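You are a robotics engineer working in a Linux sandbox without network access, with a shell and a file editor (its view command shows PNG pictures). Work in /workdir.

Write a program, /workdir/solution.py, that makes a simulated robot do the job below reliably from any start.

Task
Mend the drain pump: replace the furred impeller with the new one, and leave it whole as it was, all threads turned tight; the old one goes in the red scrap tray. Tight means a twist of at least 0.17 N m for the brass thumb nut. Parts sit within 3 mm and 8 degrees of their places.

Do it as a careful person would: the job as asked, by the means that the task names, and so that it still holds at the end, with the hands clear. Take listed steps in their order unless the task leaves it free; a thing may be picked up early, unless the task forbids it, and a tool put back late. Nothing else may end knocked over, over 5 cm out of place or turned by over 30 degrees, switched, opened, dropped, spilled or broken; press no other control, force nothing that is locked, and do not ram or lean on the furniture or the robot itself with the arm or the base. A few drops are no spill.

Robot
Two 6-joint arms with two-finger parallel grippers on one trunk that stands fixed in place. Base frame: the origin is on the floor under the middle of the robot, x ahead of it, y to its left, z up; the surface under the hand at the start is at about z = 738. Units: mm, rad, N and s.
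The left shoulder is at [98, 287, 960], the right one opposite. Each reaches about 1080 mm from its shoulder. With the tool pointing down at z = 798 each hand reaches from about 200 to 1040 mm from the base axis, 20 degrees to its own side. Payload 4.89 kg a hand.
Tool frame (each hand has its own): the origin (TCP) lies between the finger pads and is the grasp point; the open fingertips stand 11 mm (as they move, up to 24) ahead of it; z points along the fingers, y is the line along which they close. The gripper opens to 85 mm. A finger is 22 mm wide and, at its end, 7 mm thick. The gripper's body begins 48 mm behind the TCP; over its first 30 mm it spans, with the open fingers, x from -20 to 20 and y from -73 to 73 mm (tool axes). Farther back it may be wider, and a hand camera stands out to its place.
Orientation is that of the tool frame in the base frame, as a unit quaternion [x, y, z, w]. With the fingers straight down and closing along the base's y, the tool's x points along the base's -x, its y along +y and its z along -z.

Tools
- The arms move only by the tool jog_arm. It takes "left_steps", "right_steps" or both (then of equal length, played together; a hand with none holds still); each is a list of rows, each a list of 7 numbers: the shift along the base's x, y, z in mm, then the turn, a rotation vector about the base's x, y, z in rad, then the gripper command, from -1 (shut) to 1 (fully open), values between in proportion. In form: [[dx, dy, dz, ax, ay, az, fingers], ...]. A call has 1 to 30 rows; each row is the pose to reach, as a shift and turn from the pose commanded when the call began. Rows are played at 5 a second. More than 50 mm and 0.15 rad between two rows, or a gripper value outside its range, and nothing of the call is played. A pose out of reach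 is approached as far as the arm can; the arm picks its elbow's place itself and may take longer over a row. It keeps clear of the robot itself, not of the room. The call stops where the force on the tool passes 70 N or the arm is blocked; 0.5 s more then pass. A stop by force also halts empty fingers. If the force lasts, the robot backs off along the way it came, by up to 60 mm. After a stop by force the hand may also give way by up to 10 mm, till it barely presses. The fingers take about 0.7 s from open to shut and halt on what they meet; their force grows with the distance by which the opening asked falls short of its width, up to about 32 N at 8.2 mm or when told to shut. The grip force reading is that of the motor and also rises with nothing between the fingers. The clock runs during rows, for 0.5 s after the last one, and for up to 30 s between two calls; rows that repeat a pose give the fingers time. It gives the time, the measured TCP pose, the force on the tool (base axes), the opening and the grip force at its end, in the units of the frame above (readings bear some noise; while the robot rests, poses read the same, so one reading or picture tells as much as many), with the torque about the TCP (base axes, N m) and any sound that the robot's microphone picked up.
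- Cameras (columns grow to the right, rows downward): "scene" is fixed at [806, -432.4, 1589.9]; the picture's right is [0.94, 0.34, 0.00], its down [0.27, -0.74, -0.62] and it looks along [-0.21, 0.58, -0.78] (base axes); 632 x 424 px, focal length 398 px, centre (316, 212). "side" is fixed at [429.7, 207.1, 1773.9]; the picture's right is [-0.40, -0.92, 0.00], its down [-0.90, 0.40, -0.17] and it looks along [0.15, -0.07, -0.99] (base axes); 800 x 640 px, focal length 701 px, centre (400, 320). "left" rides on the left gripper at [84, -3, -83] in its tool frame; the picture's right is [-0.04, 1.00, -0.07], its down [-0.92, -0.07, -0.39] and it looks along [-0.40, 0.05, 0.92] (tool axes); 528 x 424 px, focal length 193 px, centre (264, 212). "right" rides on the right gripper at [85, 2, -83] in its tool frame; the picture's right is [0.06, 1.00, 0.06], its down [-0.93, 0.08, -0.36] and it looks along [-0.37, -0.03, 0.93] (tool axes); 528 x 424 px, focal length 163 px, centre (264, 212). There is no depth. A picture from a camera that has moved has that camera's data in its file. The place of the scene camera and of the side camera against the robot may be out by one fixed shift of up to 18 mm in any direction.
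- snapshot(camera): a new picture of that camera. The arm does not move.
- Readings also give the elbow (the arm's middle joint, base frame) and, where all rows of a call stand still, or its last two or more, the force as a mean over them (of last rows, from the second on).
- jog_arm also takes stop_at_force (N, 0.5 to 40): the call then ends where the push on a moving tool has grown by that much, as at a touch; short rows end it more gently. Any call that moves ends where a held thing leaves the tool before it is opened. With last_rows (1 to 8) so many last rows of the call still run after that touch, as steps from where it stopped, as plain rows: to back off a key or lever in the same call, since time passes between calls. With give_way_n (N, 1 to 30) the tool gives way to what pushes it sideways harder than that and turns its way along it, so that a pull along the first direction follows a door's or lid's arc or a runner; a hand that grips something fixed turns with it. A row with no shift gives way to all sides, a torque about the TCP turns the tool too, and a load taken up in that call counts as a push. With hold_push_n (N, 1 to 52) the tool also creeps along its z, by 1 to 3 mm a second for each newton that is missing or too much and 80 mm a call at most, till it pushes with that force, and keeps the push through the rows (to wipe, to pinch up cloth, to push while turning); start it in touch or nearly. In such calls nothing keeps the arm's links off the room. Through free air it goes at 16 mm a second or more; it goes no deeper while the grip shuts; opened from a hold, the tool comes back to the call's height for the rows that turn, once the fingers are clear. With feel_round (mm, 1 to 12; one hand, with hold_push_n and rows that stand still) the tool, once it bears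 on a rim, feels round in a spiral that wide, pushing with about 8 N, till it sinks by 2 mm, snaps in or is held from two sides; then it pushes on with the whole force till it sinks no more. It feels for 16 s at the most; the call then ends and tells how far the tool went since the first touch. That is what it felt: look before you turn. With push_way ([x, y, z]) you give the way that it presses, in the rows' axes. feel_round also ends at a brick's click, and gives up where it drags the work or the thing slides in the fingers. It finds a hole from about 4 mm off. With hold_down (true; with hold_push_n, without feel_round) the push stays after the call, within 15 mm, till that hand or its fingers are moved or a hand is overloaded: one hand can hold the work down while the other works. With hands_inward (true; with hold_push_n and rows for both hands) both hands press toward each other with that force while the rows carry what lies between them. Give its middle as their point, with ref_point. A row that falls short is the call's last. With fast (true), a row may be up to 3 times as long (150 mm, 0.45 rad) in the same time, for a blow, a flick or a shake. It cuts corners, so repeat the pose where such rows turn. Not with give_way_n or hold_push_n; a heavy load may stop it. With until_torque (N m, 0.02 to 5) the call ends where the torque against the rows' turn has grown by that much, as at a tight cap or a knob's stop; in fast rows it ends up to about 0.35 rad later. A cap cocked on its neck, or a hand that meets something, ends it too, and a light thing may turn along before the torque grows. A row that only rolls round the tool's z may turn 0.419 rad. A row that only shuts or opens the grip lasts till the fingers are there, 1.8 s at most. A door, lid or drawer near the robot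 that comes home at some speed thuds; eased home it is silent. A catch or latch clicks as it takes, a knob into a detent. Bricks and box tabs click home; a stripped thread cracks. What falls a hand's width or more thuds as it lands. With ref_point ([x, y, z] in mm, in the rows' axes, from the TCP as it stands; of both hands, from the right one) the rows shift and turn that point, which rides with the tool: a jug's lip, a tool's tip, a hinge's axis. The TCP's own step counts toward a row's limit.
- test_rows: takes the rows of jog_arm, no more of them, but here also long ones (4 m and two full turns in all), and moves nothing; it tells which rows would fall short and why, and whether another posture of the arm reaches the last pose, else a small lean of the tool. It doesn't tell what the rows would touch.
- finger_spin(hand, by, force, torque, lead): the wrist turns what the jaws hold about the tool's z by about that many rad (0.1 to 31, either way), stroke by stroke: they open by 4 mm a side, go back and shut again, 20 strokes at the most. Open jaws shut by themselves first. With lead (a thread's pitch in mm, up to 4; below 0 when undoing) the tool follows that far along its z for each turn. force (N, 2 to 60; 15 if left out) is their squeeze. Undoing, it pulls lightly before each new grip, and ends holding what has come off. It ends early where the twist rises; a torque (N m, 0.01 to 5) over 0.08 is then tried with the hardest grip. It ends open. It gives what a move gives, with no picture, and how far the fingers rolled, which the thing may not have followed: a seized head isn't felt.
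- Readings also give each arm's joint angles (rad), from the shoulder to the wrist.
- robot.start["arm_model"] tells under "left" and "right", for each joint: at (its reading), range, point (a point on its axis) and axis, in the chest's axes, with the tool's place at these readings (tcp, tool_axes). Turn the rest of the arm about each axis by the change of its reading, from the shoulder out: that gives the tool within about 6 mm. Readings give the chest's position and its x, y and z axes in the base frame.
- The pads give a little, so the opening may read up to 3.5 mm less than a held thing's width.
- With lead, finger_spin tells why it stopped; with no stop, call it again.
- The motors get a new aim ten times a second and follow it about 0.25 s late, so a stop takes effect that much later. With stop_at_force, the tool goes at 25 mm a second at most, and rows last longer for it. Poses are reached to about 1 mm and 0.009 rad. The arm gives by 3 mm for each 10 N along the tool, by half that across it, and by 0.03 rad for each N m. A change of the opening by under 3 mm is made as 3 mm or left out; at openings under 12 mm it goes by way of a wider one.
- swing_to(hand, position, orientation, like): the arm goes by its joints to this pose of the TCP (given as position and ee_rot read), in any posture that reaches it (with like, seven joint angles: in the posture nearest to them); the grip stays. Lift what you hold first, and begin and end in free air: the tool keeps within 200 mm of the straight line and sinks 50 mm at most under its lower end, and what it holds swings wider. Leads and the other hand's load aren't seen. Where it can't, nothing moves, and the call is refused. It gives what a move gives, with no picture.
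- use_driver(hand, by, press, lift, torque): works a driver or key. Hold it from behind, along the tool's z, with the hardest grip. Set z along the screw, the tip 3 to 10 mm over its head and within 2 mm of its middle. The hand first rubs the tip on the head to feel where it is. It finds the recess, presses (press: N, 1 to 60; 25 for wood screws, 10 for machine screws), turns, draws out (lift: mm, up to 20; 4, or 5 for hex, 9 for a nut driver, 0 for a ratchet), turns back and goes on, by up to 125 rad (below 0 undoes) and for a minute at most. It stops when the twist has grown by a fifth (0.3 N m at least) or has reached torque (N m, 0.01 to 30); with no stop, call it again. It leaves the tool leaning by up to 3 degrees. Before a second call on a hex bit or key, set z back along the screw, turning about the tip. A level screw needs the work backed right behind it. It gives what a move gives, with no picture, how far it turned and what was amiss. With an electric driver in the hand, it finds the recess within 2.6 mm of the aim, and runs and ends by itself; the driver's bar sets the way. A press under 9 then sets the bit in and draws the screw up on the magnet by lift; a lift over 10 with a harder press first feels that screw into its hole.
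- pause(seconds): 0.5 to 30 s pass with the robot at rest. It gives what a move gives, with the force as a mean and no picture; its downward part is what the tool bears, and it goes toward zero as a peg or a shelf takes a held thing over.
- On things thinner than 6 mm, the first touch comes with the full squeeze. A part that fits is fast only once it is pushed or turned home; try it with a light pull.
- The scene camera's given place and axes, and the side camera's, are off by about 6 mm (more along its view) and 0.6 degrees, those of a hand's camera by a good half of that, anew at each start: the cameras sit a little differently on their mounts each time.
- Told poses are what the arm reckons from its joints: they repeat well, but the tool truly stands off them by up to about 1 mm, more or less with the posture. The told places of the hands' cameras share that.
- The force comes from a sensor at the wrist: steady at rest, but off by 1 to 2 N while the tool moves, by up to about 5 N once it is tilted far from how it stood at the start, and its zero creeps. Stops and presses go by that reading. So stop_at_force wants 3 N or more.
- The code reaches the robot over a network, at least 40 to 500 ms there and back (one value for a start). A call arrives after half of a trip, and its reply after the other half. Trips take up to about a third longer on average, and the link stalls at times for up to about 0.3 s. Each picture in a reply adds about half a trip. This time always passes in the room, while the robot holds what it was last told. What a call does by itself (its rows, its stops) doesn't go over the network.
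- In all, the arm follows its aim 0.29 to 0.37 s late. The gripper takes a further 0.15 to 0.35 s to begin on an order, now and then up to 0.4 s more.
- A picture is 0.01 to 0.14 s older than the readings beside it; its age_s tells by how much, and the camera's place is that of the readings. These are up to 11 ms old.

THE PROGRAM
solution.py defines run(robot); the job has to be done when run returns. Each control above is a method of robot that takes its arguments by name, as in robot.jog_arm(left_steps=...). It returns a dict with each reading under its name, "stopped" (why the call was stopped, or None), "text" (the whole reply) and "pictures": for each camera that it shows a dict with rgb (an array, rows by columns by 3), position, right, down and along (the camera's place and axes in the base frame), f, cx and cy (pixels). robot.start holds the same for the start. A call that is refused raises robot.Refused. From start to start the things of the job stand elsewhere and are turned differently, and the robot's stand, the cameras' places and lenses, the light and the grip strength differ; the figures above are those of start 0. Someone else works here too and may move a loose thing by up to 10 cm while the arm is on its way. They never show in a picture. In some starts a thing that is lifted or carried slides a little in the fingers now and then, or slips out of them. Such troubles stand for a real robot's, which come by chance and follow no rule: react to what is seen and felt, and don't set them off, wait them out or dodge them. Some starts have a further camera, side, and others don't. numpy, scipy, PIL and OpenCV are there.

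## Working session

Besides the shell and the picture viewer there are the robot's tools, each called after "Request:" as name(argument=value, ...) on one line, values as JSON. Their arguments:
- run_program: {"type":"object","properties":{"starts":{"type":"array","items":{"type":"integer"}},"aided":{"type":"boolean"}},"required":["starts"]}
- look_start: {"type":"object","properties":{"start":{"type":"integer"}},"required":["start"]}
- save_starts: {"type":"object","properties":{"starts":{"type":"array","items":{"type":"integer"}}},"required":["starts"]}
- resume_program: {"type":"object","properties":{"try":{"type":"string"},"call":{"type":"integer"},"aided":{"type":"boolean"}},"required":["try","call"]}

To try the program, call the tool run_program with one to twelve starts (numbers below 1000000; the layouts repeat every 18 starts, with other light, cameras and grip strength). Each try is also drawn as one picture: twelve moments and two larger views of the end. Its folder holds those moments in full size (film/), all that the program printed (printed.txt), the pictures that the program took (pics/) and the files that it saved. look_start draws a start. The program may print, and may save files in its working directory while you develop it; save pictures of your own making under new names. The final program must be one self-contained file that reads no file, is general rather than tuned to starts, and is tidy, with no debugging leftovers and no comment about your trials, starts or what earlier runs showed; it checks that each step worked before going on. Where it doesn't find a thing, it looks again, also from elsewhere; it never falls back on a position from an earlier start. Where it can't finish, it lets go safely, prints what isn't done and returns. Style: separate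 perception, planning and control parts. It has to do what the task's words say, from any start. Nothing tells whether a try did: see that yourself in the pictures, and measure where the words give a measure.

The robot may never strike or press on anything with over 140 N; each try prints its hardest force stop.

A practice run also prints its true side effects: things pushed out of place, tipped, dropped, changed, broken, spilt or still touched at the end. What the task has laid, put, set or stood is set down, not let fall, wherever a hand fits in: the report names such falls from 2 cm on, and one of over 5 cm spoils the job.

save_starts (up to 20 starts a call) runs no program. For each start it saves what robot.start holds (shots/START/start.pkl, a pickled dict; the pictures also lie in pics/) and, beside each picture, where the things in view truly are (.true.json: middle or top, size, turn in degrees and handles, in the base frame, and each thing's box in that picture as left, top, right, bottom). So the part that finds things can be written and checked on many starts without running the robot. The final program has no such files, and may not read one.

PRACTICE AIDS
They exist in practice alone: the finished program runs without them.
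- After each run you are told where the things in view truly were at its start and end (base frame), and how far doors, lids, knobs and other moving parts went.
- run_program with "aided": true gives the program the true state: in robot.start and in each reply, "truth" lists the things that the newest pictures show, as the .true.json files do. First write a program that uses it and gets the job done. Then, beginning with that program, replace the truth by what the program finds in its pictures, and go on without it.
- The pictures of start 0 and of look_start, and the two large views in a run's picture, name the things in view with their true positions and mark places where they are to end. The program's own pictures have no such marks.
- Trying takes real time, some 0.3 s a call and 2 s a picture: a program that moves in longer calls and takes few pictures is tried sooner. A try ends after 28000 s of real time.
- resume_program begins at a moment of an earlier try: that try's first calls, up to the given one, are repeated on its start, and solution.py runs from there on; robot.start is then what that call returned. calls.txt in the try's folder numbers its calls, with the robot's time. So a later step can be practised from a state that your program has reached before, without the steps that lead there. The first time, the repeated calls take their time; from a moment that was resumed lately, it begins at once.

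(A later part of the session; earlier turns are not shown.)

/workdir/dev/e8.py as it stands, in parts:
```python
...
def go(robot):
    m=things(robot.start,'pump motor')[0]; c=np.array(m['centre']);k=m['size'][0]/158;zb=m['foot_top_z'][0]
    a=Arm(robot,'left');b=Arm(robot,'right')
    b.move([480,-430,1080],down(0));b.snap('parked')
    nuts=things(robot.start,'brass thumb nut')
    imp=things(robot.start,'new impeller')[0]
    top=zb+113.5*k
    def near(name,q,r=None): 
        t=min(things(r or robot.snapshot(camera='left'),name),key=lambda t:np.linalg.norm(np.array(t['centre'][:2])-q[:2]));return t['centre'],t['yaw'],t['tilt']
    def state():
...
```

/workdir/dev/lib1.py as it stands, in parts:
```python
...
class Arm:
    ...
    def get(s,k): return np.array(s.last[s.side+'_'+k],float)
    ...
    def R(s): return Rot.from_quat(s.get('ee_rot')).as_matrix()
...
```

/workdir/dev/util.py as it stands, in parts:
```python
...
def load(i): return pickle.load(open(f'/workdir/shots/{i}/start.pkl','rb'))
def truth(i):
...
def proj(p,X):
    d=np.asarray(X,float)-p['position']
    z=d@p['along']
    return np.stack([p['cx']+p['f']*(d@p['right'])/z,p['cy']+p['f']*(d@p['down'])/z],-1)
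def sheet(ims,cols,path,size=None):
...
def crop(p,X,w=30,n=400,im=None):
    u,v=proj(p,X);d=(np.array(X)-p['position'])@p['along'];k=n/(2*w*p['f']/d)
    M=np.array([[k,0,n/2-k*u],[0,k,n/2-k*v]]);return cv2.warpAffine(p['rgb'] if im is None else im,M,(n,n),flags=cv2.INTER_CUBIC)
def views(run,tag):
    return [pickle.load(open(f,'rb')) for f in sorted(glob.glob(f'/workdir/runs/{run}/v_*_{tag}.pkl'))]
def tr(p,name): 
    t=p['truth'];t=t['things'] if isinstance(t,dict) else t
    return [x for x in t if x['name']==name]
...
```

View /workdir/dev/a.png

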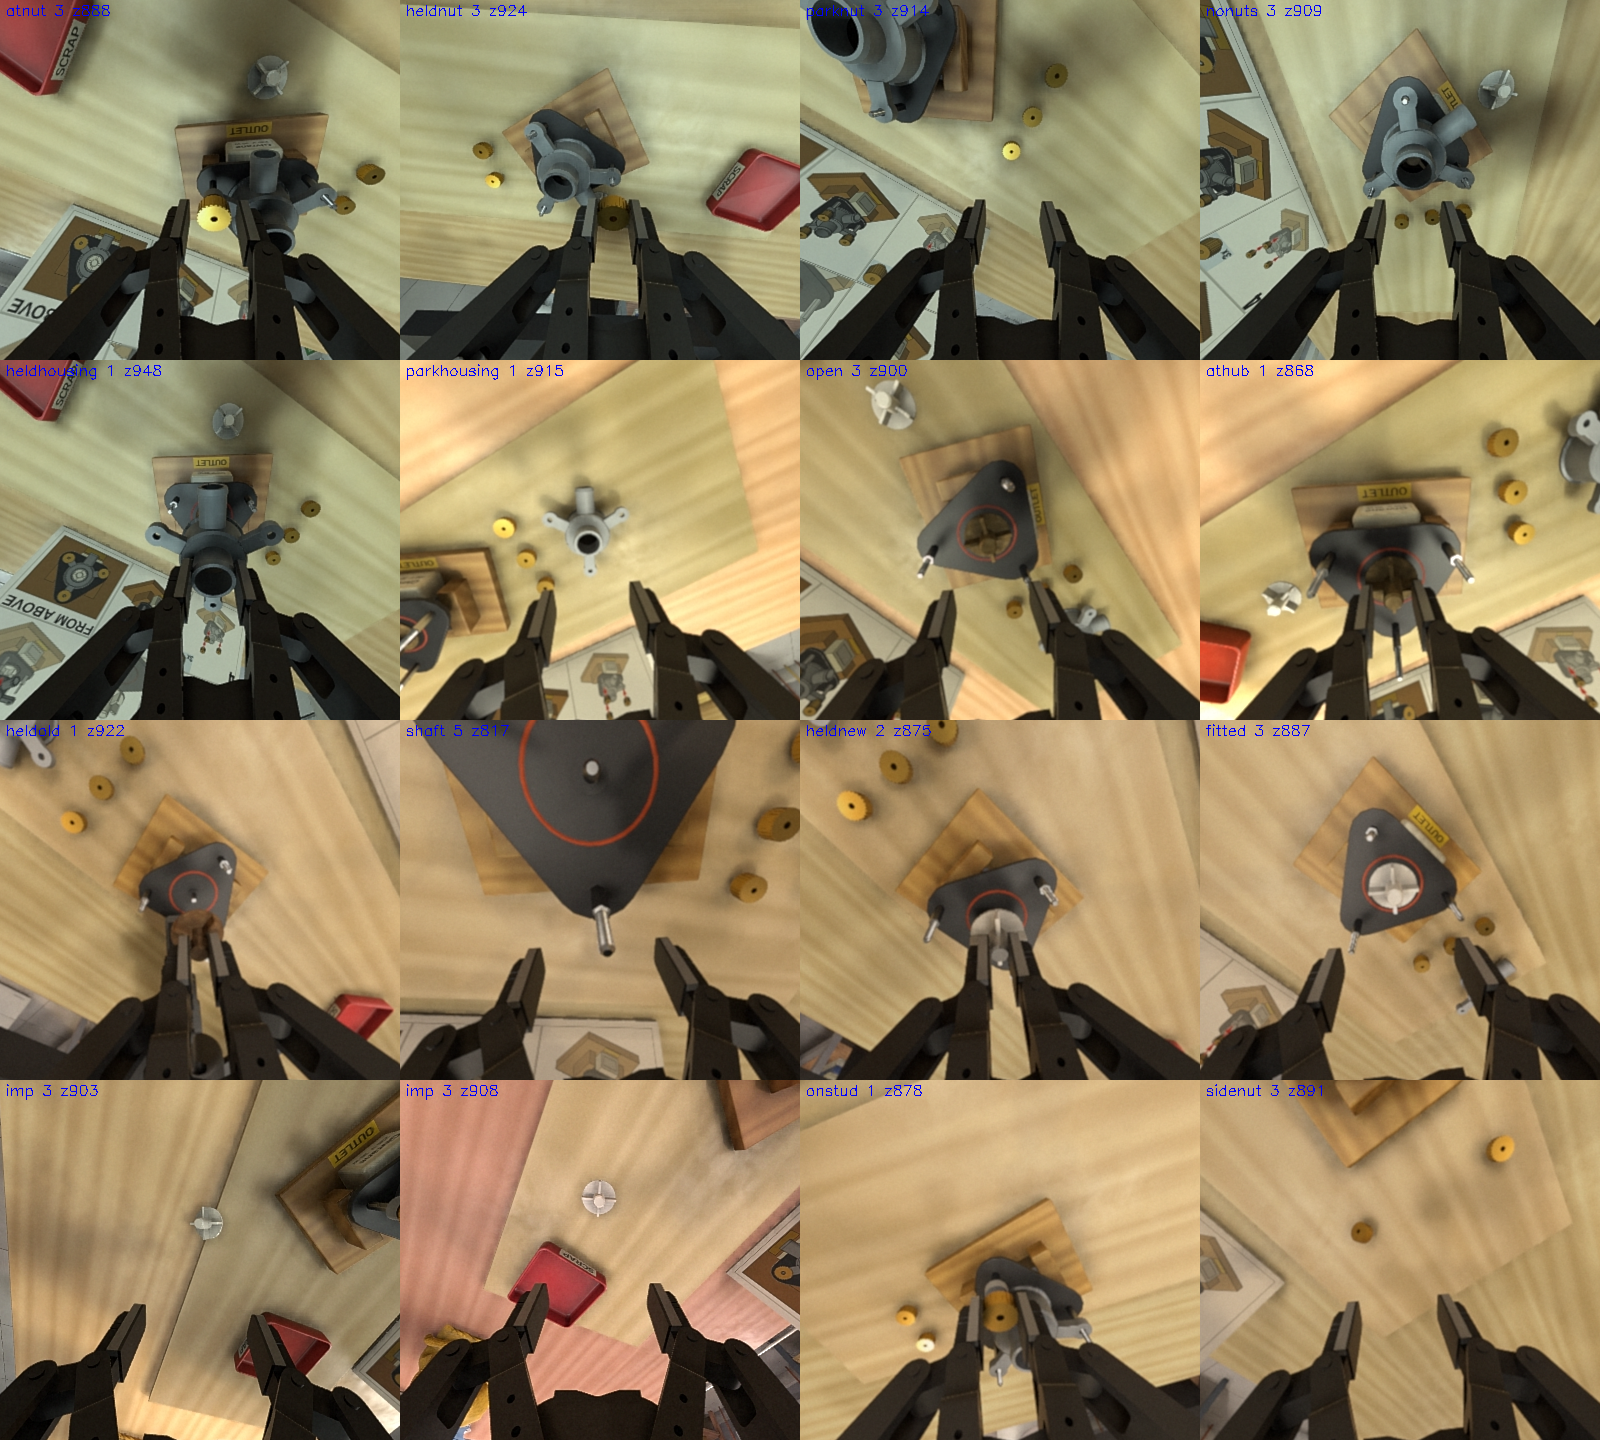

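```bash
cd /workdir/dev && python3 -c "
from util import *
for i in range(18):
    t=truth(i);m=t['pump motor'][0];c=np.array(m['centre'][:2]);k=m['size'][0]/158
    tray=t['red scrap tray'][0];imp=t['new impeller'][0];b=t['drain pump work board'][0]
    d=lambda x:[int(np.linalg.norm(np.array(x[:2])-(60,s*420))) for s in(1,-1)]
    y=np.radians(b['yaw']);R=np.array([[np.cos(y),np.sin(y)],[-np.sin(y),np.cos(y)]])
    print(i,'k%.3f'%k,c,'pump',d(c),'tray',d(tray['centre']),'imp',d(imp['centre']),'nut',t['brass thumb nut'][0]['size'],'imp',imp['size'],'tray',tray['size'],'brd',b['size'],(R@(c-b['centre'][:2])).round())
print(t['pump housing'],t['drain pump leaflet'])
" | sed 's/\.0//g'; cat ../runs/013_start0/calls.txt | head -3
```

```text
1 2.6 s jog_arm
2 2.6 s snapshot
3 4.8 s jog_armTraceback (most recent call last):
  File "<string>", line 5, in <module>
    tray=t['red scrap tray'][0];imp=t['new impeller'][0];b=t['drain pump work board'][0]
                                                           ~^^^^^^^^^^^^^^^^^^^^^^^^^
KeyError: 'drain pump work board'
```

```bash
cd /workdir/dev && python3 -c "
from util import *
ims=[]
p=views('013_start1','cal')[1];c=tr(p,'pump housing')[0]['centre'];ims.append(crop(p,c,75,600))
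p=views('005_start2','nonuts')[1];c=tr(p,'pump housing')[0]['centre'];ims.append(crop(p,c,75,600))
p=load(4)['pictures']['scene'];c=truth(4)['pump motor'][0]['centre'];ims.append(crop(p,c,100,600))
p=views('005_start2','heldhousing')[0];c=tr(p,'pump housing')[0]['centre'];ims.append(crop(p,c,65,600))
p=views('005_start2','atnut')[-1];c=tr(p,'new impeller')[0]['centre'];ims.append(crop(p,c,30,600))
p=views('005_start2','heldnut')[-1];ims.append(crop(p,p['tp']-[0,0,22],25,600))
sheet(ims,3,'a.png')
"
```

```text
(no output)
```

View /workdir/dev/a.png

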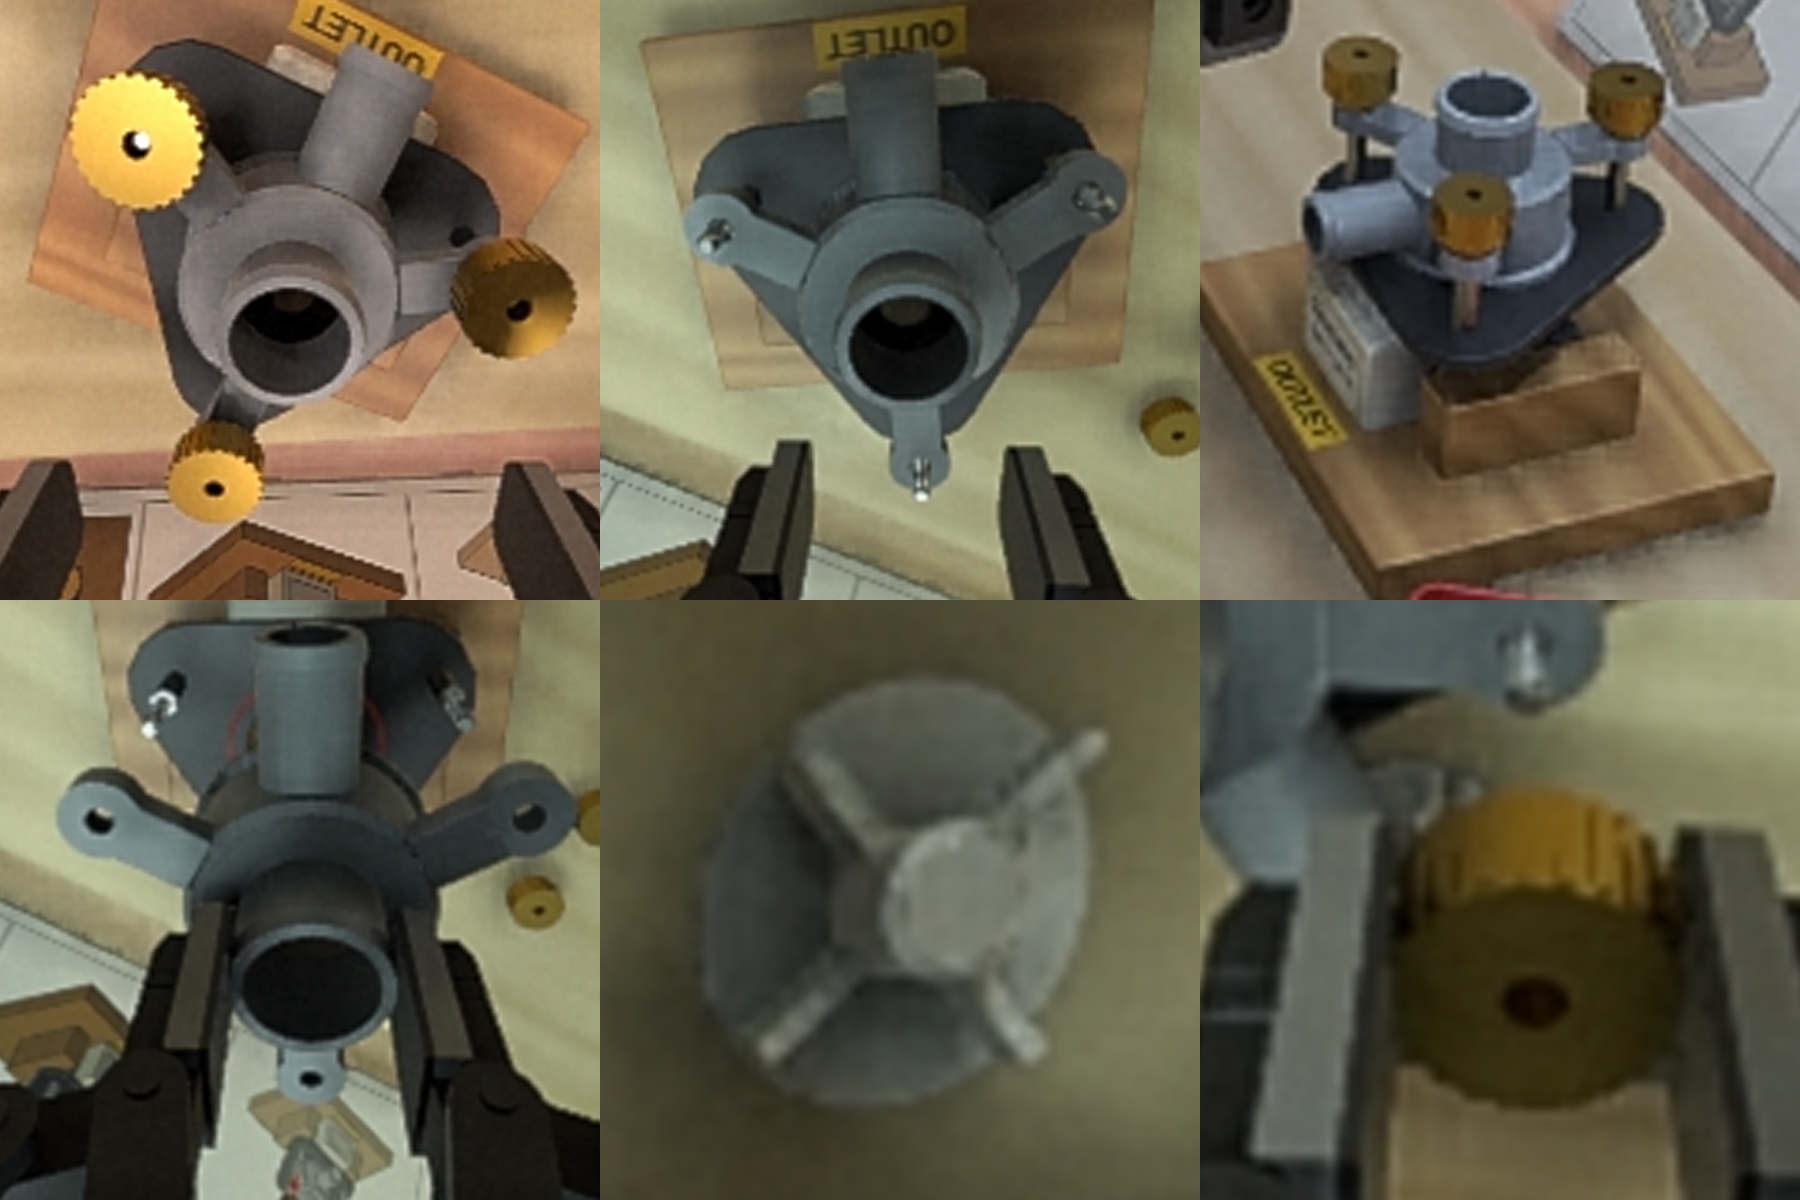

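```bash
cd /workdir/dev && python3 -c "
from util import *
for i in range(18):
    t=truth(i);m=t['pump motor'][0];c=np.array(m['centre'][:2]);k=m['size'][0]/158
    tray=t['red scrap tray'][0];imp=t['new impeller'][0];b=t.get('drain pump work board',[m])[0]
    d=lambda x:[int(np.linalg.norm(np.array(x[:2])-(60,s*420))) for s in(1,-1)]
    y=np.radians(b['yaw']);R=np.array([[np.cos(y),np.sin(y)],[-np.sin(y),np.cos(y)]])
    print(i,'k%.3f'%k,c,'P',d(c),'T',d(tray['centre']),'I',d(imp['centre']),t['brass thumb nut'][0]['size'],imp['size'],tray['size'][0],b['size'][:2],(R@(c-b['centre'][:2])).round())
print(t['pump housing'],t['drain pump leaflet'])
" | sed 's/\.0\b//g; s/, /,/g'
```

```text
0 k1.000 [647. 312.] P [596,938] T [835,672] I [567,797] [23,23,17] [39,39,24] 110 [158,130] [0. 0.]
1 k1.057 [661. 319.] P [609,952] T [736,670] I [632,739] [25,25,18] [41,41,26] 110 [792,302] [-44.  30.]
2 k1.013 [702. -46.] P [793,742] T [920,568] I [727,642] [24,24,17] [40,40,25] 110 [800,305] [53.  6.]
3 k1.051 [621. 129.] P [631,784] T [823,649] I [713,699] [24,24,18] [41,41,25] 110 [806,307] [ 41. -40.]
4 k1.070 [748.  -5.] P [808,803] T [857,667] I [634,690] [25,25,18] [42,42,26] 110 [169,139] [0. 0.]
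5 k1.038 [713.  88.] P [732,827] T [870,774] I [637,738] [24,24,17] [41,41,25] 110 [815,311] [  2. -32.]
6 k1.070 [879.  88.] P [883,963] T [983,821] I [743,810] [25,25,18] [42,42,26] 110 [169,139] [0. 0.]
7 k1.025 [702. 347.] P [646,1000] T [805,711] I [551,831] [24,24,17] [40,40,25] 110 [162,134] [0. 0.]
8 k1.038 [751. 113.] P [756,872] T [936,779] I [822,795] [24,24,17] [41,41,25] 110 [814,310] [ 42. -20.]
9 k1.019 [769. 114.] P [772,887] T [937,810] I [703,697] [24,24,17] [40,40,25] 110 [161,133] [0. 0.]
10 k1.000 [650.  99.] P [671,785] T [842,564] I [755,623] [23,23,17] [39,39,24] 110 [837,319] [-14.   6.]
11 k1.070 [722. 300.] P [672,978] T [776,740] I [562,802] [25,25,18] [42,42,26] 110 [799,305] [-1. 16.]
12 k1.044 [740. 179.] P [721,906] T [882,635] I [803,681] [24,24,17] [41,41,25] 110 [799,304] [-93.   2.]
13 k1.076 [689. 284.] P [643,944] T [840,737] I [528,823] [25,25,18] [42,42,26] 110 [814,310] [-55.   9.]
14 k1.044 [751.  77.] P [771,851] T [887,742] I [674,768] [24,24,17] [41,41,25] 110 [165,136] [0. 0.]
15 k1.013 [657. 285.] P [612,923] T [865,784] I [715,747] [23,23,17] [39,39,24] 110 [834,318] [-130.  -38.]
16 k1.006 [820. 144.] P [808,946] T [865,685] I [647,805] [23,23,17] [39,39,24] 110 [818,312] [-36.  18.]
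17 k1.019 [717.  39.] P [759,801] T [945,609] I [831,598] [24,24,17] [40,40,25] 110 [792,302] [-36. -42.]Traceback (most recent call last):
  File "<string>", line 9, in <module>
    print(t['pump housing'],t['drain pump leaflet'])
                            ~^^^^^^^^^^^^^^^^^^^^^^
KeyError: 'drain pump leaflet'
```

```bash
mkdir -p /workdir/dev/src && cd /workdir/dev && cat > src/a_geometry.py <<'EOF'
"""Mend the drain pump: swap its furred impeller for the new one and close it up again.

The file has five parts: geometry, models of the things, perception, planning and control.
The job's steps at the end tie them together. Units are mm, rad, N and N m.
"""
import itertools

import cv2
import numpy as np
from scipy.spatial import ConvexHull
from scipy.spatial.transform import Rotation


class Setback(Exception):
    """A step did not work out; it may be tried again."""


# ======================================================================================
# Geometry
# ======================================================================================

UP = np.array([0.0, 0.0, 1.0])
FLAT = np.array([1.0, 1.0, 0.0])


def length(vectors):
    return np.linalg.norm(vectors, axis=-1)


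def unit(vectors):
    return vectors / np.maximum(length(vectors), 1e-9)[..., None]


def apart(a, b):
    """Distance as seen from above."""
    return length((np.asarray(a) - b) * FLAT)


def at_height(point, z):
    return np.array([point[0], point[1], z], float)


def heading(angle):
    return np.array([np.cos(angle), np.sin(angle), 0.0])


def bearing(vector):
    return np.arctan2(vector[1], vector[0])


def wrap(angle, period=2 * np.pi):
    return (angle + period / 2) % period - period / 2


def turn(vector):
    return Rotation.from_rotvec(vector).as_matrix()


def turn_vector(matrix):
    return Rotation.from_matrix(matrix).as_rotvec()


def lean_towards(axis):
    """The shortest turn, as a vector, that takes the vertical to this axis."""
    hinge = np.cross(UP, axis)
    angle = np.arctan2(length(hinge), axis[2])
    return angle * (unit(hinge) if length(hinge) > 1e-6 else heading(0.0))


def angles(count, period=2 * np.pi):
    return np.arange(count) * period / count


def circle(centre, radius, count):
    return np.asarray(centre, float) + radius * np.array([heading(a) for a in angles(count)])


def box(xs, ys, zs):
    return np.array(list(itertools.product(xs, ys, zs)), float)


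class Pose:
    """A position p and a rotation matrix R."""

    def __init__(self, p, R=None):
        self.p = np.array(p, float)
        self.R = np.eye(3) if R is None else np.array(R, float)

    def __matmul__(self, other):
        return Pose(self.apply(other.p), self.R @ other.R)

    def apply(self, points):
        return np.asarray(points) @ self.R.T + self.p

    def inverse(self):
        return Pose(-self.R.T @ self.p, self.R.T)

    def shifted(self, shift):
        return Pose(self.p + shift, self.R)

    @property
    def lean(self):
        return lean_towards(self.R[:, 2])

    @property
    def tilt(self):
        return length(self.lean)

    @property
    def yaw(self):
        return bearing(turn(-self.lean) @ self.R[:, 0])


EOF
cat > src/b_models.py <<'EOF'
# ======================================================================================
# Models: nominal sizes, each in its thing's own frame with the origin under its middle.
# The pump's parts share one size factor, which is measured.
# ======================================================================================

TABLE_Z = 738.0
BOARD_THICKNESS = 11.0

BASE_HALF = (79.0, 65.0)
BASE_TOP = 14.0
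PLATE_TOP = 67.0
PLATE_CORNER = 14.0
SEAL_RADIUS = 24.5
STUD_CIRCLE = 46.3
STUD_ANGLES = np.radians([90, 210, 330])
STUD_TOP = 109.0
IMPELLER_SEAT = 69.0

HOUSING_RADIUS = 26.0
HOUSING_SHOULDER = 30.0
HOUSING_TOP = 50.5
INLET_RADIUS = 16.0
INLET_BORE = 13.0
EAR_RADIUS = 8.5
EAR_TOP = 29.0
ARM_HALF = 6.5
OUTLET_RADIUS = 10.0
OUTLET_HEIGHT = 18.0
OUTLET_END = 55.0

NUT_RADIUS = 11.5
NUT_COLLAR = 6.0
NUT_TOP = 17.0
NUT_BORE = 2.5
THREAD_PITCH = 0.8

DISC_RADIUS = 19.5
DISC_TOP = 2.0
VANE_TOP = 12.5
VANE_HALF = 1.2
HUB_RADIUS = 6.5
HUB_TOP = 24.0

TRAY_HALF = 55.0
TRAY_FLOOR = 4.0
TRAY_TOP = 26.0

GREY = (-1.0, 0.0, 1.0)
BRASS = (0.5, 0.5, -1.0)
RED = (1.0, -1.0, 0.0)
DARK = (-1.0, 0.0, 0.0)


class Shape:
    """Samples of a thing's edges, and convex solids that hide what lies behind them.

    From afar the thing is a spot of some colour, radius and height. It looks the same
    again after a turn by its period (0 for a round thing).
    """

    def __init__(self, colour=None, radius=0.0, height=0.0, period=2 * np.pi):
        self.colour, self.radius, self.height, self.period = colour, radius, height, period
        self.points = np.zeros((0, 3))
        self.tangents = np.zeros((0, 3))
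        self.girths = np.zeros(0)
        self.solids = []

    def edges(self, points, tangents, girth=0.0):
        self.points = np.vstack([self.points, points])
        self.tangents = np.vstack([self.tangents, np.broadcast_to(unit(tangents), points.shape)])
        self.girths = np.append(self.girths, np.full(len(points), girth))

    def ring(self, centre, radius, spacing=2.5):
        points = circle(centre, radius, max(12, round(2 * np.pi * radius / spacing)))
        self.edges(points, np.cross(UP, points - centre))

    def line(self, start, end, spacing=2.5, girth=0.0):
        along = np.subtract(end, start).astype(float)
        count = max(1, round(length(along) / spacing))
        self.edges(start + np.outer((np.arange(count) + 0.5) / count, along), along, girth)

    def rod(self, start, end, radius, spacing=2.5):
        """The two outlines of a round bar; where they lie depends on the viewer."""
        self.line(start, end, spacing, radius)
        self.line(start, end, spacing, -radius)

    def solid(self, corners):
        self.solids.append(np.unique(ConvexHull(corners).equations.round(5), axis=0))

    def drum(self, centre, radius, bottom, top):
        self.solid(np.vstack([circle(at_height(centre, z), radius, 16) for z in (bottom, top)]))

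    def hides(self, points, eye):
        """Which of the points can't be seen from the eye, all in the shape's frame."""
        hidden = np.zeros(len(points), bool)
        for planes in self.solids:
            room = -(points @ planes[:, :3].T + planes[:, 3] + 0.2)
            rate = (eye - points) @ planes[:, :3].T
            crossing = room / np.where(rate == 0, 1e-9, rate)
            enter = np.where(rate < 0, crossing, 0).max(axis=1)
            leave = np.where(rate >= 0, crossing, 1).min(axis=1)
            hidden |= enter < leave
        return hidden

    def clearance(self, points):
        """A lower bound on the distance between the points and the solids."""
        return min((points @ planes[:, :3].T + planes[:, 3]).max(axis=1).min()
                   for planes in self.solids)

    def joined(self, *parts):
        """This shape with others, each given as (shape, place), fitted to it."""
        whole = Shape(self.colour, self.radius, self.height, self.period)
        for shape, place in ((self, np.zeros(3)),) + parts:
            whole.edges(shape.points + place, shape.tangents, shape.girths)
            whole.solids += [np.column_stack([s[:, :3], s[:, 3] - s[:, :3] @ place])
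                             for s in shape.solids]
        return whole


def stud_place(stud, z):
    return STUD_CIRCLE * heading(STUD_ANGLES[stud]) + z * UP


def motor_shape():
    shape = Shape(GREY, 45.0, PLATE_TOP + 12)
    x, y = BASE_HALF
    corners = np.array([[x, y, BASE_TOP], [-x, y, BASE_TOP], [-x, -y, BASE_TOP], [x, -y, BASE_TOP]])
    for i in range(4):
        shape.line(corners[i - 1], corners[i], 8.0)
    shape.solid(box((-x, x), (-y, y), (0, BASE_TOP)))
    shape.solid(box((-50, 50), (-30, 30), (BASE_TOP, 42)))
    shape.solid(box((-24, 24), (-48, 30), (BASE_TOP, 58)))
    for stud, angle in enumerate(STUD_ANGLES):
        corner, side = stud_place(stud, PLATE_TOP), PLATE_CORNER * heading(angle - np.pi / 3)
        shape.line(stud_place(stud - 1, PLATE_TOP) + side, corner + side, 4.0)
        spokes = np.array([heading(angle + a) for a in np.linspace(-0.9, 0.9, 8)])
        shape.edges(corner + PLATE_CORNER * spokes, np.cross(UP, spokes))
        shape.drum(corner, 3.5, PLATE_TOP, STUD_TOP)
    shape.solid(np.vstack([circle(stud_place(stud, z), PLATE_CORNER, 12)
                           for stud in range(3) for z in (PLATE_TOP - 3, PLATE_TOP)]))
    for radius in (SEAL_RADIUS - 0.8, SEAL_RADIUS + 0.8):
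        shape.ring(PLATE_TOP * UP, radius, 4.0)
    return shape


def housing_shape():
    shape = Shape(GREY, 28.0, HOUSING_SHOULDER)
    shape.ring(HOUSING_TOP * UP, INLET_BORE, 1.5)
    shape.ring(HOUSING_TOP * UP, INLET_RADIUS, 4.0)
    shape.ring(HOUSING_SHOULDER * UP, HOUSING_RADIUS, 4.0)
    shape.drum(UP, INLET_RADIUS, HOUSING_SHOULDER, HOUSING_TOP)
    shape.drum(UP, HOUSING_RADIUS, 0, HOUSING_SHOULDER)
    for stud, angle in enumerate(STUD_ANGLES):
        ear, out = stud_place(stud, EAR_TOP), heading(angle)
        side = ARM_HALF * np.cross(UP, out)
        spokes = np.array([heading(angle + a) for a in np.linspace(-2.1, 2.1, 18)])
        shape.edges(ear + EAR_RADIUS * spokes, np.cross(UP, spokes))
        shape.drum(ear, EAR_RADIUS, EAR_TOP - 5, EAR_TOP)
        ends = [ear - back * out + way * side for way in (-1, 1) for back in (7, 20)]
        shape.line(*ends[:2])
        shape.line(*ends[2:])
        shape.solid(np.vstack([ends, ends - 5 * UP]))
    r, z = OUTLET_RADIUS, OUTLET_HEIGHT
    shape.rod((0, -HOUSING_RADIUS - 2, z), (0, 2 - OUTLET_END, z), r, 2.0)
    shape.solid([(r * np.cos(a), y, z + r * np.sin(a)) for a in angles(12) for y in (0, -OUTLET_END)])
    return shape


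def nut_shape():
    shape = Shape(BRASS, NUT_RADIUS, NUT_TOP - 5, period=0.0)
    shape.ring(NUT_TOP * UP, NUT_RADIUS, 2.0)
    shape.ring(NUT_TOP * UP, NUT_BORE, 1.0)
    shape.ring(NUT_COLLAR * UP, NUT_RADIUS)
    shape.ring(0 * UP, NUT_BORE, 1.0)
    shape.rod(NUT_COLLAR * UP, NUT_TOP * UP, NUT_RADIUS, 4.0)
    shape.drum(UP, NUT_RADIUS, NUT_COLLAR, NUT_TOP)
    shape.drum(UP, NUT_RADIUS / 2, 0, NUT_COLLAR)
    return shape


def impeller_shape(colour):
    shape = Shape(colour, DISC_RADIUS, VANE_TOP / 2, period=np.pi / 2)
    shape.ring(DISC_TOP * UP, DISC_RADIUS, 2.0)
    shape.ring(HUB_TOP * UP, HUB_RADIUS, 2.0)
    shape.rod(VANE_TOP * UP, HUB_TOP * UP, HUB_RADIUS, 4.0)
    shape.drum(UP, DISC_RADIUS, 0, DISC_TOP)
    shape.drum(UP, HUB_RADIUS, DISC_TOP, HUB_TOP)
    for angle in angles(4):
        vane = box((HUB_RADIUS + 1, DISC_RADIUS - 1), (-VANE_HALF, VANE_HALF), (DISC_TOP, VANE_TOP))
        vane = vane @ turn(angle * UP).T
        shape.line(vane[1], vane[5])
        shape.line(vane[3], vane[7])
        shape.solid(vane)
    return shape


def tray_shape():
    shape = Shape(RED, TRAY_HALF, TRAY_TOP / 2, period=np.pi / 2)
    for angle in angles(4):
        wall = box((TRAY_HALF - 3, TRAY_HALF), (8 - TRAY_HALF, TRAY_HALF - 8), (0, TRAY_TOP))
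        wall = wall @ turn(angle * UP).T
        shape.line(wall[5], wall[7], 6.0)
        shape.line(wall[4], wall[6], 12.0)
        shape.solid(wall)
    shape.solid(box((-TRAY_HALF, TRAY_HALF), (-TRAY_HALF, TRAY_HALF), (0, TRAY_FLOOR)))
    return shape


def fingertip_reach(opening):
    """How far the fingertips stand ahead of the TCP."""
    return np.interp(opening, (0, 26, 32, 40, 50, 70, 85), (24, 24, 23.3, 22.5, 20.9, 16.5, 11))


def gripper_shape(opening):
    """The fingers, their links and the gripper's body in the tool frame, drawn generously."""
    shape, gap, tip = Shape(), opening / 2, fingertip_reach(opening)
    for side in (-1, 1):
        pad = box((-12, 12), (gap - 0.5, gap + 9), (tip - 40, tip + 1))
        link = np.vstack([box((-9, 9), (gap + 6, gap + 15), (tip - 14,)),
                          box((-20, 20), (gap + 3, gap + 25), (tip - 45,)),
                          box((-20, 20), (8, gap / 2 + 58), (-85,))])
        shape.solid(pad * (1, side, 1))
        shape.solid(link * (1, side, 1))
    shape.solid(box((-30, 30), (-45, 45), (-130, -50)))
    return shape


MOTOR = motor_shape()
HOUSING = housing_shape()
NUT = nut_shape()
NEW_IMPELLER = impeller_shape(GREY)
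OLD_IMPELLER = impeller_shape(DARK)
TRAY = tray_shape()
WHOLE_PUMP = MOTOR.joined((HOUSING, PLATE_TOP * UP),
                          *((NUT, stud_place(stud, PLATE_TOP + EAR_TOP)) for stud in range(3)))


class Thing:
    """A thing of the job: its shape, its size factor and where it was last known to be."""

    def __init__(self, name, shape, pose=None, size=1.0):
        self.name, self.shape, self.pose, self.size = name, shape, pose, size

    def at(self, pose):
        return Thing(self.name, self.shape, pose, self.size)

    def point(self, local):
        return self.pose.apply(self.size * np.asarray(local))

    def local(self, points):
        return self.pose.inverse().apply(points) / self.size

    @property
    def middle(self):
        return self.point(self.shape.height * UP)

    def outline(self, eye):
        """Edge points and their tangents in the base frame, for a viewer at eye."""
        points, tangents = self.point(self.shape.points), self.shape.tangents @ self.pose.R.T
        across = unit(np.cross(tangents, eye - points))
        return points + self.size * self.shape.girths[:, None] * across, tangents

    def hides(self, points, eye):
        return self.shape.hides(self.local(points), self.local(eye))

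    def clearance(self, points):
        return self.size * self.shape.clearance(self.local(points))


EOF
cat > src/c_perception.py <<'EOF'
# ======================================================================================
# Perception: colour spots suggest where a thing is; fitting its edges tells exactly.
# ======================================================================================

def sample(image, pixels):
    """Bilinear look-up at an array of pixel positions."""
    grid = (pixels.reshape(pixels.shape[0], -1, 2) - 0.5).astype(np.float32)
    values = cv2.remap(image, grid, None, cv2.INTER_LINEAR, borderMode=cv2.BORDER_REPLICATE)
    return values.reshape(pixels.shape[:-1] + image.shape[2:])


class View:
    """A picture with its camera.

    A hand camera also has its gripper, and the error of its told place: a shift in the
    tool's axes and a turn in its own, in one array that all its views share.
    """

    def __init__(self, picture, gripper=None, error=None):
        self.colours = np.log(np.asarray(picture["rgb"], np.float32) + 30)
        self.focal = picture["f"]
        self.centre = np.array([picture["cx"], picture["cy"]], float)
        axes = np.column_stack([picture[name] for name in ("right", "down", "along")])
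        self.told = Pose(picture["position"], Rotation.from_matrix(axes).as_matrix())
        self.gripper, self.error = gripper, error
        grey = self.colours.mean(axis=2, keepdims=True)
        self.vivid = cv2.GaussianBlur(grey + 2 * (self.colours - grey), (0, 0), 0.6)
        self.faint, self.directions = self._edge_directions()

    def _edge_directions(self):
        """The contrast of mere grain, and each clear edge's direction as a doubled angle."""
        dx, dy = (cv2.Scharr(self.vivid, cv2.CV_32F, i, 1 - i) / 32 for i in (1, 0))
        xx, yy, xy = (dx * dx).sum(axis=2), (dy * dy).sum(axis=2), (dx * dy).sum(axis=2)
        faint = max(0.03, 2 * float(np.sqrt(np.median(xx + yy))))
        return faint, np.dstack([xx - yy, 2 * xy]) / (xx + yy + faint ** 2)[..., None]

    @property
    def camera(self):
        if self.error is None:
            return self.told
        return Pose(self.told.p + self.gripper.pose.R @ self.error[:3],
                    self.told.R @ turn(self.error[3:]))

    def project(self, points):
        local = self.camera.inverse().apply(points)
        return self.centre + self.focal * local[..., :2] / np.maximum(local[..., 2:], 1.0)

    def pixel_size(self, point):
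        return length(point - self.camera.p) / self.focal

    def shows(self, points, blockers=()):
        pixels, eye = self.project(points), self.camera.p
        shown = np.all((pixels > 4) & (pixels < np.array(self.colours.shape[1::-1]) - 4), axis=1)
        for thing in list(blockers) + [self.gripper] * (self.gripper is not None):
            shown[shown] = ~thing.hides(points[shown], eye)
        return shown

    def edges_of(self, thing, blockers):
        """The indices, places and pictured normals of the thing's edge samples in sight."""
        points, tangents = thing.outline(self.camera.p)
        side_on = length(np.cross(tangents, unit(points - self.camera.p))) > 0.3
        seen = np.flatnonzero(side_on & self.shows(points, blockers))
        along = unit(self.project(points[seen] + tangents[seen]) - self.project(points[seen]))
        return seen, points[seen], along[:, ::-1] * (1, -1)

    def nearest_edges(self, pixels, normals, reach):
        """For each pixel the best edge within reach along its normal, and its weight."""
        steps = np.arange(-reach - 1, reach + 1.25, 0.5)
        lines = pixels[:, None] + steps[:, None] * normals[:, None]
        aside = (normals[:, ::-1] * (1, -1))[:, None]
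        profile = sum(sample(self.vivid, lines + k * aside) for k in (-0.8, 0, 0.8)) / 3
        slope = length(profile[:, 2:] - profile[:, :-2])
        before, here, after = slope[:, :-2], slope[:, 1:-1], slope[:, 2:]
        places = steps[2:-2] + 0.25 * (after - before) / np.maximum(2 * here - before - after, 1e-6)
        strength = (here >= before) * (here > after) * here
        best = np.arange(len(pixels)), np.argmax(strength * np.exp(-(steps[2:-2] / reach) ** 2), axis=1)
        weights = strength[best] ** 2 / (strength[best] ** 2 + (2 * self.faint) ** 2)
        return pixels + np.where(weights > 0, places[best], 0)[:, None] * normals, weights


def agreement(thing, views, blockers=(), shifts=np.zeros((1, 3)), blurred=None):
    """How well the pictures' edges run along the thing's, up to 1, for each shift of it."""
    total, count = np.zeros(len(shifts)), 0
    for i, view in enumerate(views):
        _, points, normals = view.edges_of(thing, [thing, *blockers])
        if len(points):
            x, y = normals.T
            found = sample(blurred[i] if blurred else view.directions,
                           view.project(points + shifts[:, None]))
            total += found[..., 0] @ (x * x - y * y) + found[..., 1] @ (2 * x * y)
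            count += len(points)
    return total / max(count, 0.25 * len(thing.shape.points))


def fit(slack, views, blockers=(), reaches=(3, 2, 1.5, 1.5), calibrate=False):
    """Move things until their edges lie on those in the views.

    slack maps each thing to how far off its pose may be: three shifts and three turns.
    With calibrate, the things' size and the hand camera's error are fitted too.
    """
    things = list(slack)
    poses, middles = [t.pose for t in things], [t.middle for t in things]
    spread = np.concatenate([slack[t] for t in things] + [CALIBRATION_SLACK] * calibrate)
    size, error = things[0].size, np.copy(views[0].error)

    def apply(state):
        change = state * spread
        for i, thing in enumerate(things):
            R = turn(change[6 * i + 3:6 * i + 6])
            thing.pose = Pose(middles[i] + change[6 * i:6 * i + 3] + R @ (poses[i].p - middles[i]),
                              R @ poses[i].R)
            if calibrate:
                thing.size = size + change[-7]
        if calibrate:
            views[0].error[:] = error + change[-6:]

    def misses(state, matches):
        apply(state)
        return np.concatenate([
            ((view.project(thing.outline(view.camera.p)[0][seen]) - found) * normals).sum(axis=1)
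            for view, thing, seen, normals, found, _ in matches])

    state, free = np.zeros(len(spread)), np.flatnonzero(spread)
    for reach in reaches:
        matches = []
        for view, thing in itertools.product(views, things):
            seen, points, normals = view.edges_of(thing, [*things, *blockers])
            if len(seen):
                matches.append((view, thing, seen, normals,
                                *view.nearest_edges(view.project(points), normals, reach)))
        if not matches:
            break
        strength = np.concatenate([match[-1] for match in matches])
        miss = misses(state, matches)
        slopes = np.column_stack([(misses(state + nudge, matches) - miss) / 0.01
                                  for nudge in 0.01 * np.eye(len(spread))[free]])
        for _ in range(4):
            weighted = slopes.T * strength / (1 + (3 * miss / reach) ** 2)
            step = np.linalg.solve(weighted @ slopes + np.eye(len(free)),
                                   -weighted @ miss - state[free])
            state[free] += step
            miss = miss + slopes @ step
        apply(state)


CALIBRATION_SLACK = (0.05, 4, 4, 4, 0.008, 0.008, 0.008)
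EOF
cat > vis.py <<'EOF'
import glob,sys
from util import *
def build():
    src=''.join(open(f).read() for f in sorted(glob.glob('/workdir/dev/src/*.py')))
    open('/workdir/dev/main.py','w').write(src)
build()
import main as M
np.set_printoptions(suppress=True,precision=2,linewidth=160)
def mkview(p,err):
    v=M.View(p,M.Thing('g',M.gripper_shape(float(p['opening'])),M.Pose(p['tp'],p['tR'])),err) if 'tp' in p else M.View(p)
    v.rgb=p['rgb'];return v
def overlay(v,things,X,w,n=500,grip=False):
    u=v.project(np.array(X,float));d=v.camera.inverse().apply(X)[2];k=n/(2*w*v.focal/d)
    A=np.array([[k,0,n/2-k*(u[0]-.5)],[0,k,n/2-k*(u[1]-.5)]]);im=cv2.warpAffine(v.rgb,A,(n,n),flags=cv2.INTER_CUBIC)
    if grip:
        g=np.stack(np.meshgrid(np.arange(0,n,6),np.arange(0,n,6)),-1).reshape(-1,2);px=(g-n/2)/k+u
        P=v.camera.apply(np.column_stack([(px-v.centre)/v.focal,np.ones(len(px))])*300)
        for q in g[v.gripper.hides(P,v.camera.p)]: im[q[1],q[0]]=(0,255,255)
    for t in things:
        _,P,N=v.edges_of(t,things)
        for q in (v.project(P)-u)*k+n/2: cv2.circle(im,(int(q[0]*16),int(q[1]*16)),18,(0,255,0),-1,cv2.LINE_AA,4)
    return im
def truepose(t,addyaw=0):
    return M.Pose([*t['centre'][:2],t['foot_top_z'][0]],M.turn(np.radians(t['yaw']+addyaw)*M.UP))
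EOF
cat > t2.py <<'EOF'
from vis import *
ims=[]
for s in (1,7):
    P=views(f'013_start{s}','high')+views(f'013_start{s}','cal');err=np.zeros(6);V=[mkview(p,err) for p in P]
    m=tr(P[0],'pump motor')[0];k=m['size'][0]/158
    T=[M.Thing('m',M.MOTOR,truepose(m),k),M.Thing('h',M.HOUSING,truepose(tr(P[0],'pump housing')[0]),k)]+[M.Thing('n',M.NUT,truepose(n),k) for n in tr(P[0],'brass thumb nut')]
    p0=[t.pose.p for t in T]
    import time;t0=time.time()
    M.fit({t:(3,3,3,0,0,.03) for t in T},V,reaches=(8,6,4,3,2,2,1.5),calibrate=True)
    print(s,time.time()-t0,k,T[0].size,err[:3],np.degrees(err[3:]),[t.pose.p-p for t,p in zip(T,p0)],[M.agreement(t,V,T) for t in T])
    ims+=[overlay(V[i],T,T[1].middle,85,600,True) for i in (1,2,4)]
sheet(ims,3,'a.png')
EOF
python3 t2.py
```

```text
1 0.8474512100219727 1.0569620253164558 1.066274503217714 [ 0.42  2.66 -2.21] [-0.25 -0.02 -0.25] [array([-0.21,  0.73,  3.84]), array([ 0.15,  0.48, -1.12]), array([ 1.01, -0.29, -1.43]), array([ 0.16,  0.66, -0.96]), array([ 0.06, -0.4 , -1.02])] [array([0.59]), array([0.71]), array([0.77]), array([0.79]), array([0.77])]
7 0.8490762710571289 1.0253164556962024 1.027267946640474 [-3.37 -0.41 -4.32] [ 0.15 -0.3  -0.5 ] [array([0.13, 0.02, 4.83]), array([-0.24,  0.58, -1.84]), array([0.33, 0.45, 0.1 ]), array([ 0.06,  0.64, -0.96]), array([-0.09, -0.18, -0.65])] [array([0.57]), array([0.71]), array([0.82]), array([0.81]), array([0.83])]
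```

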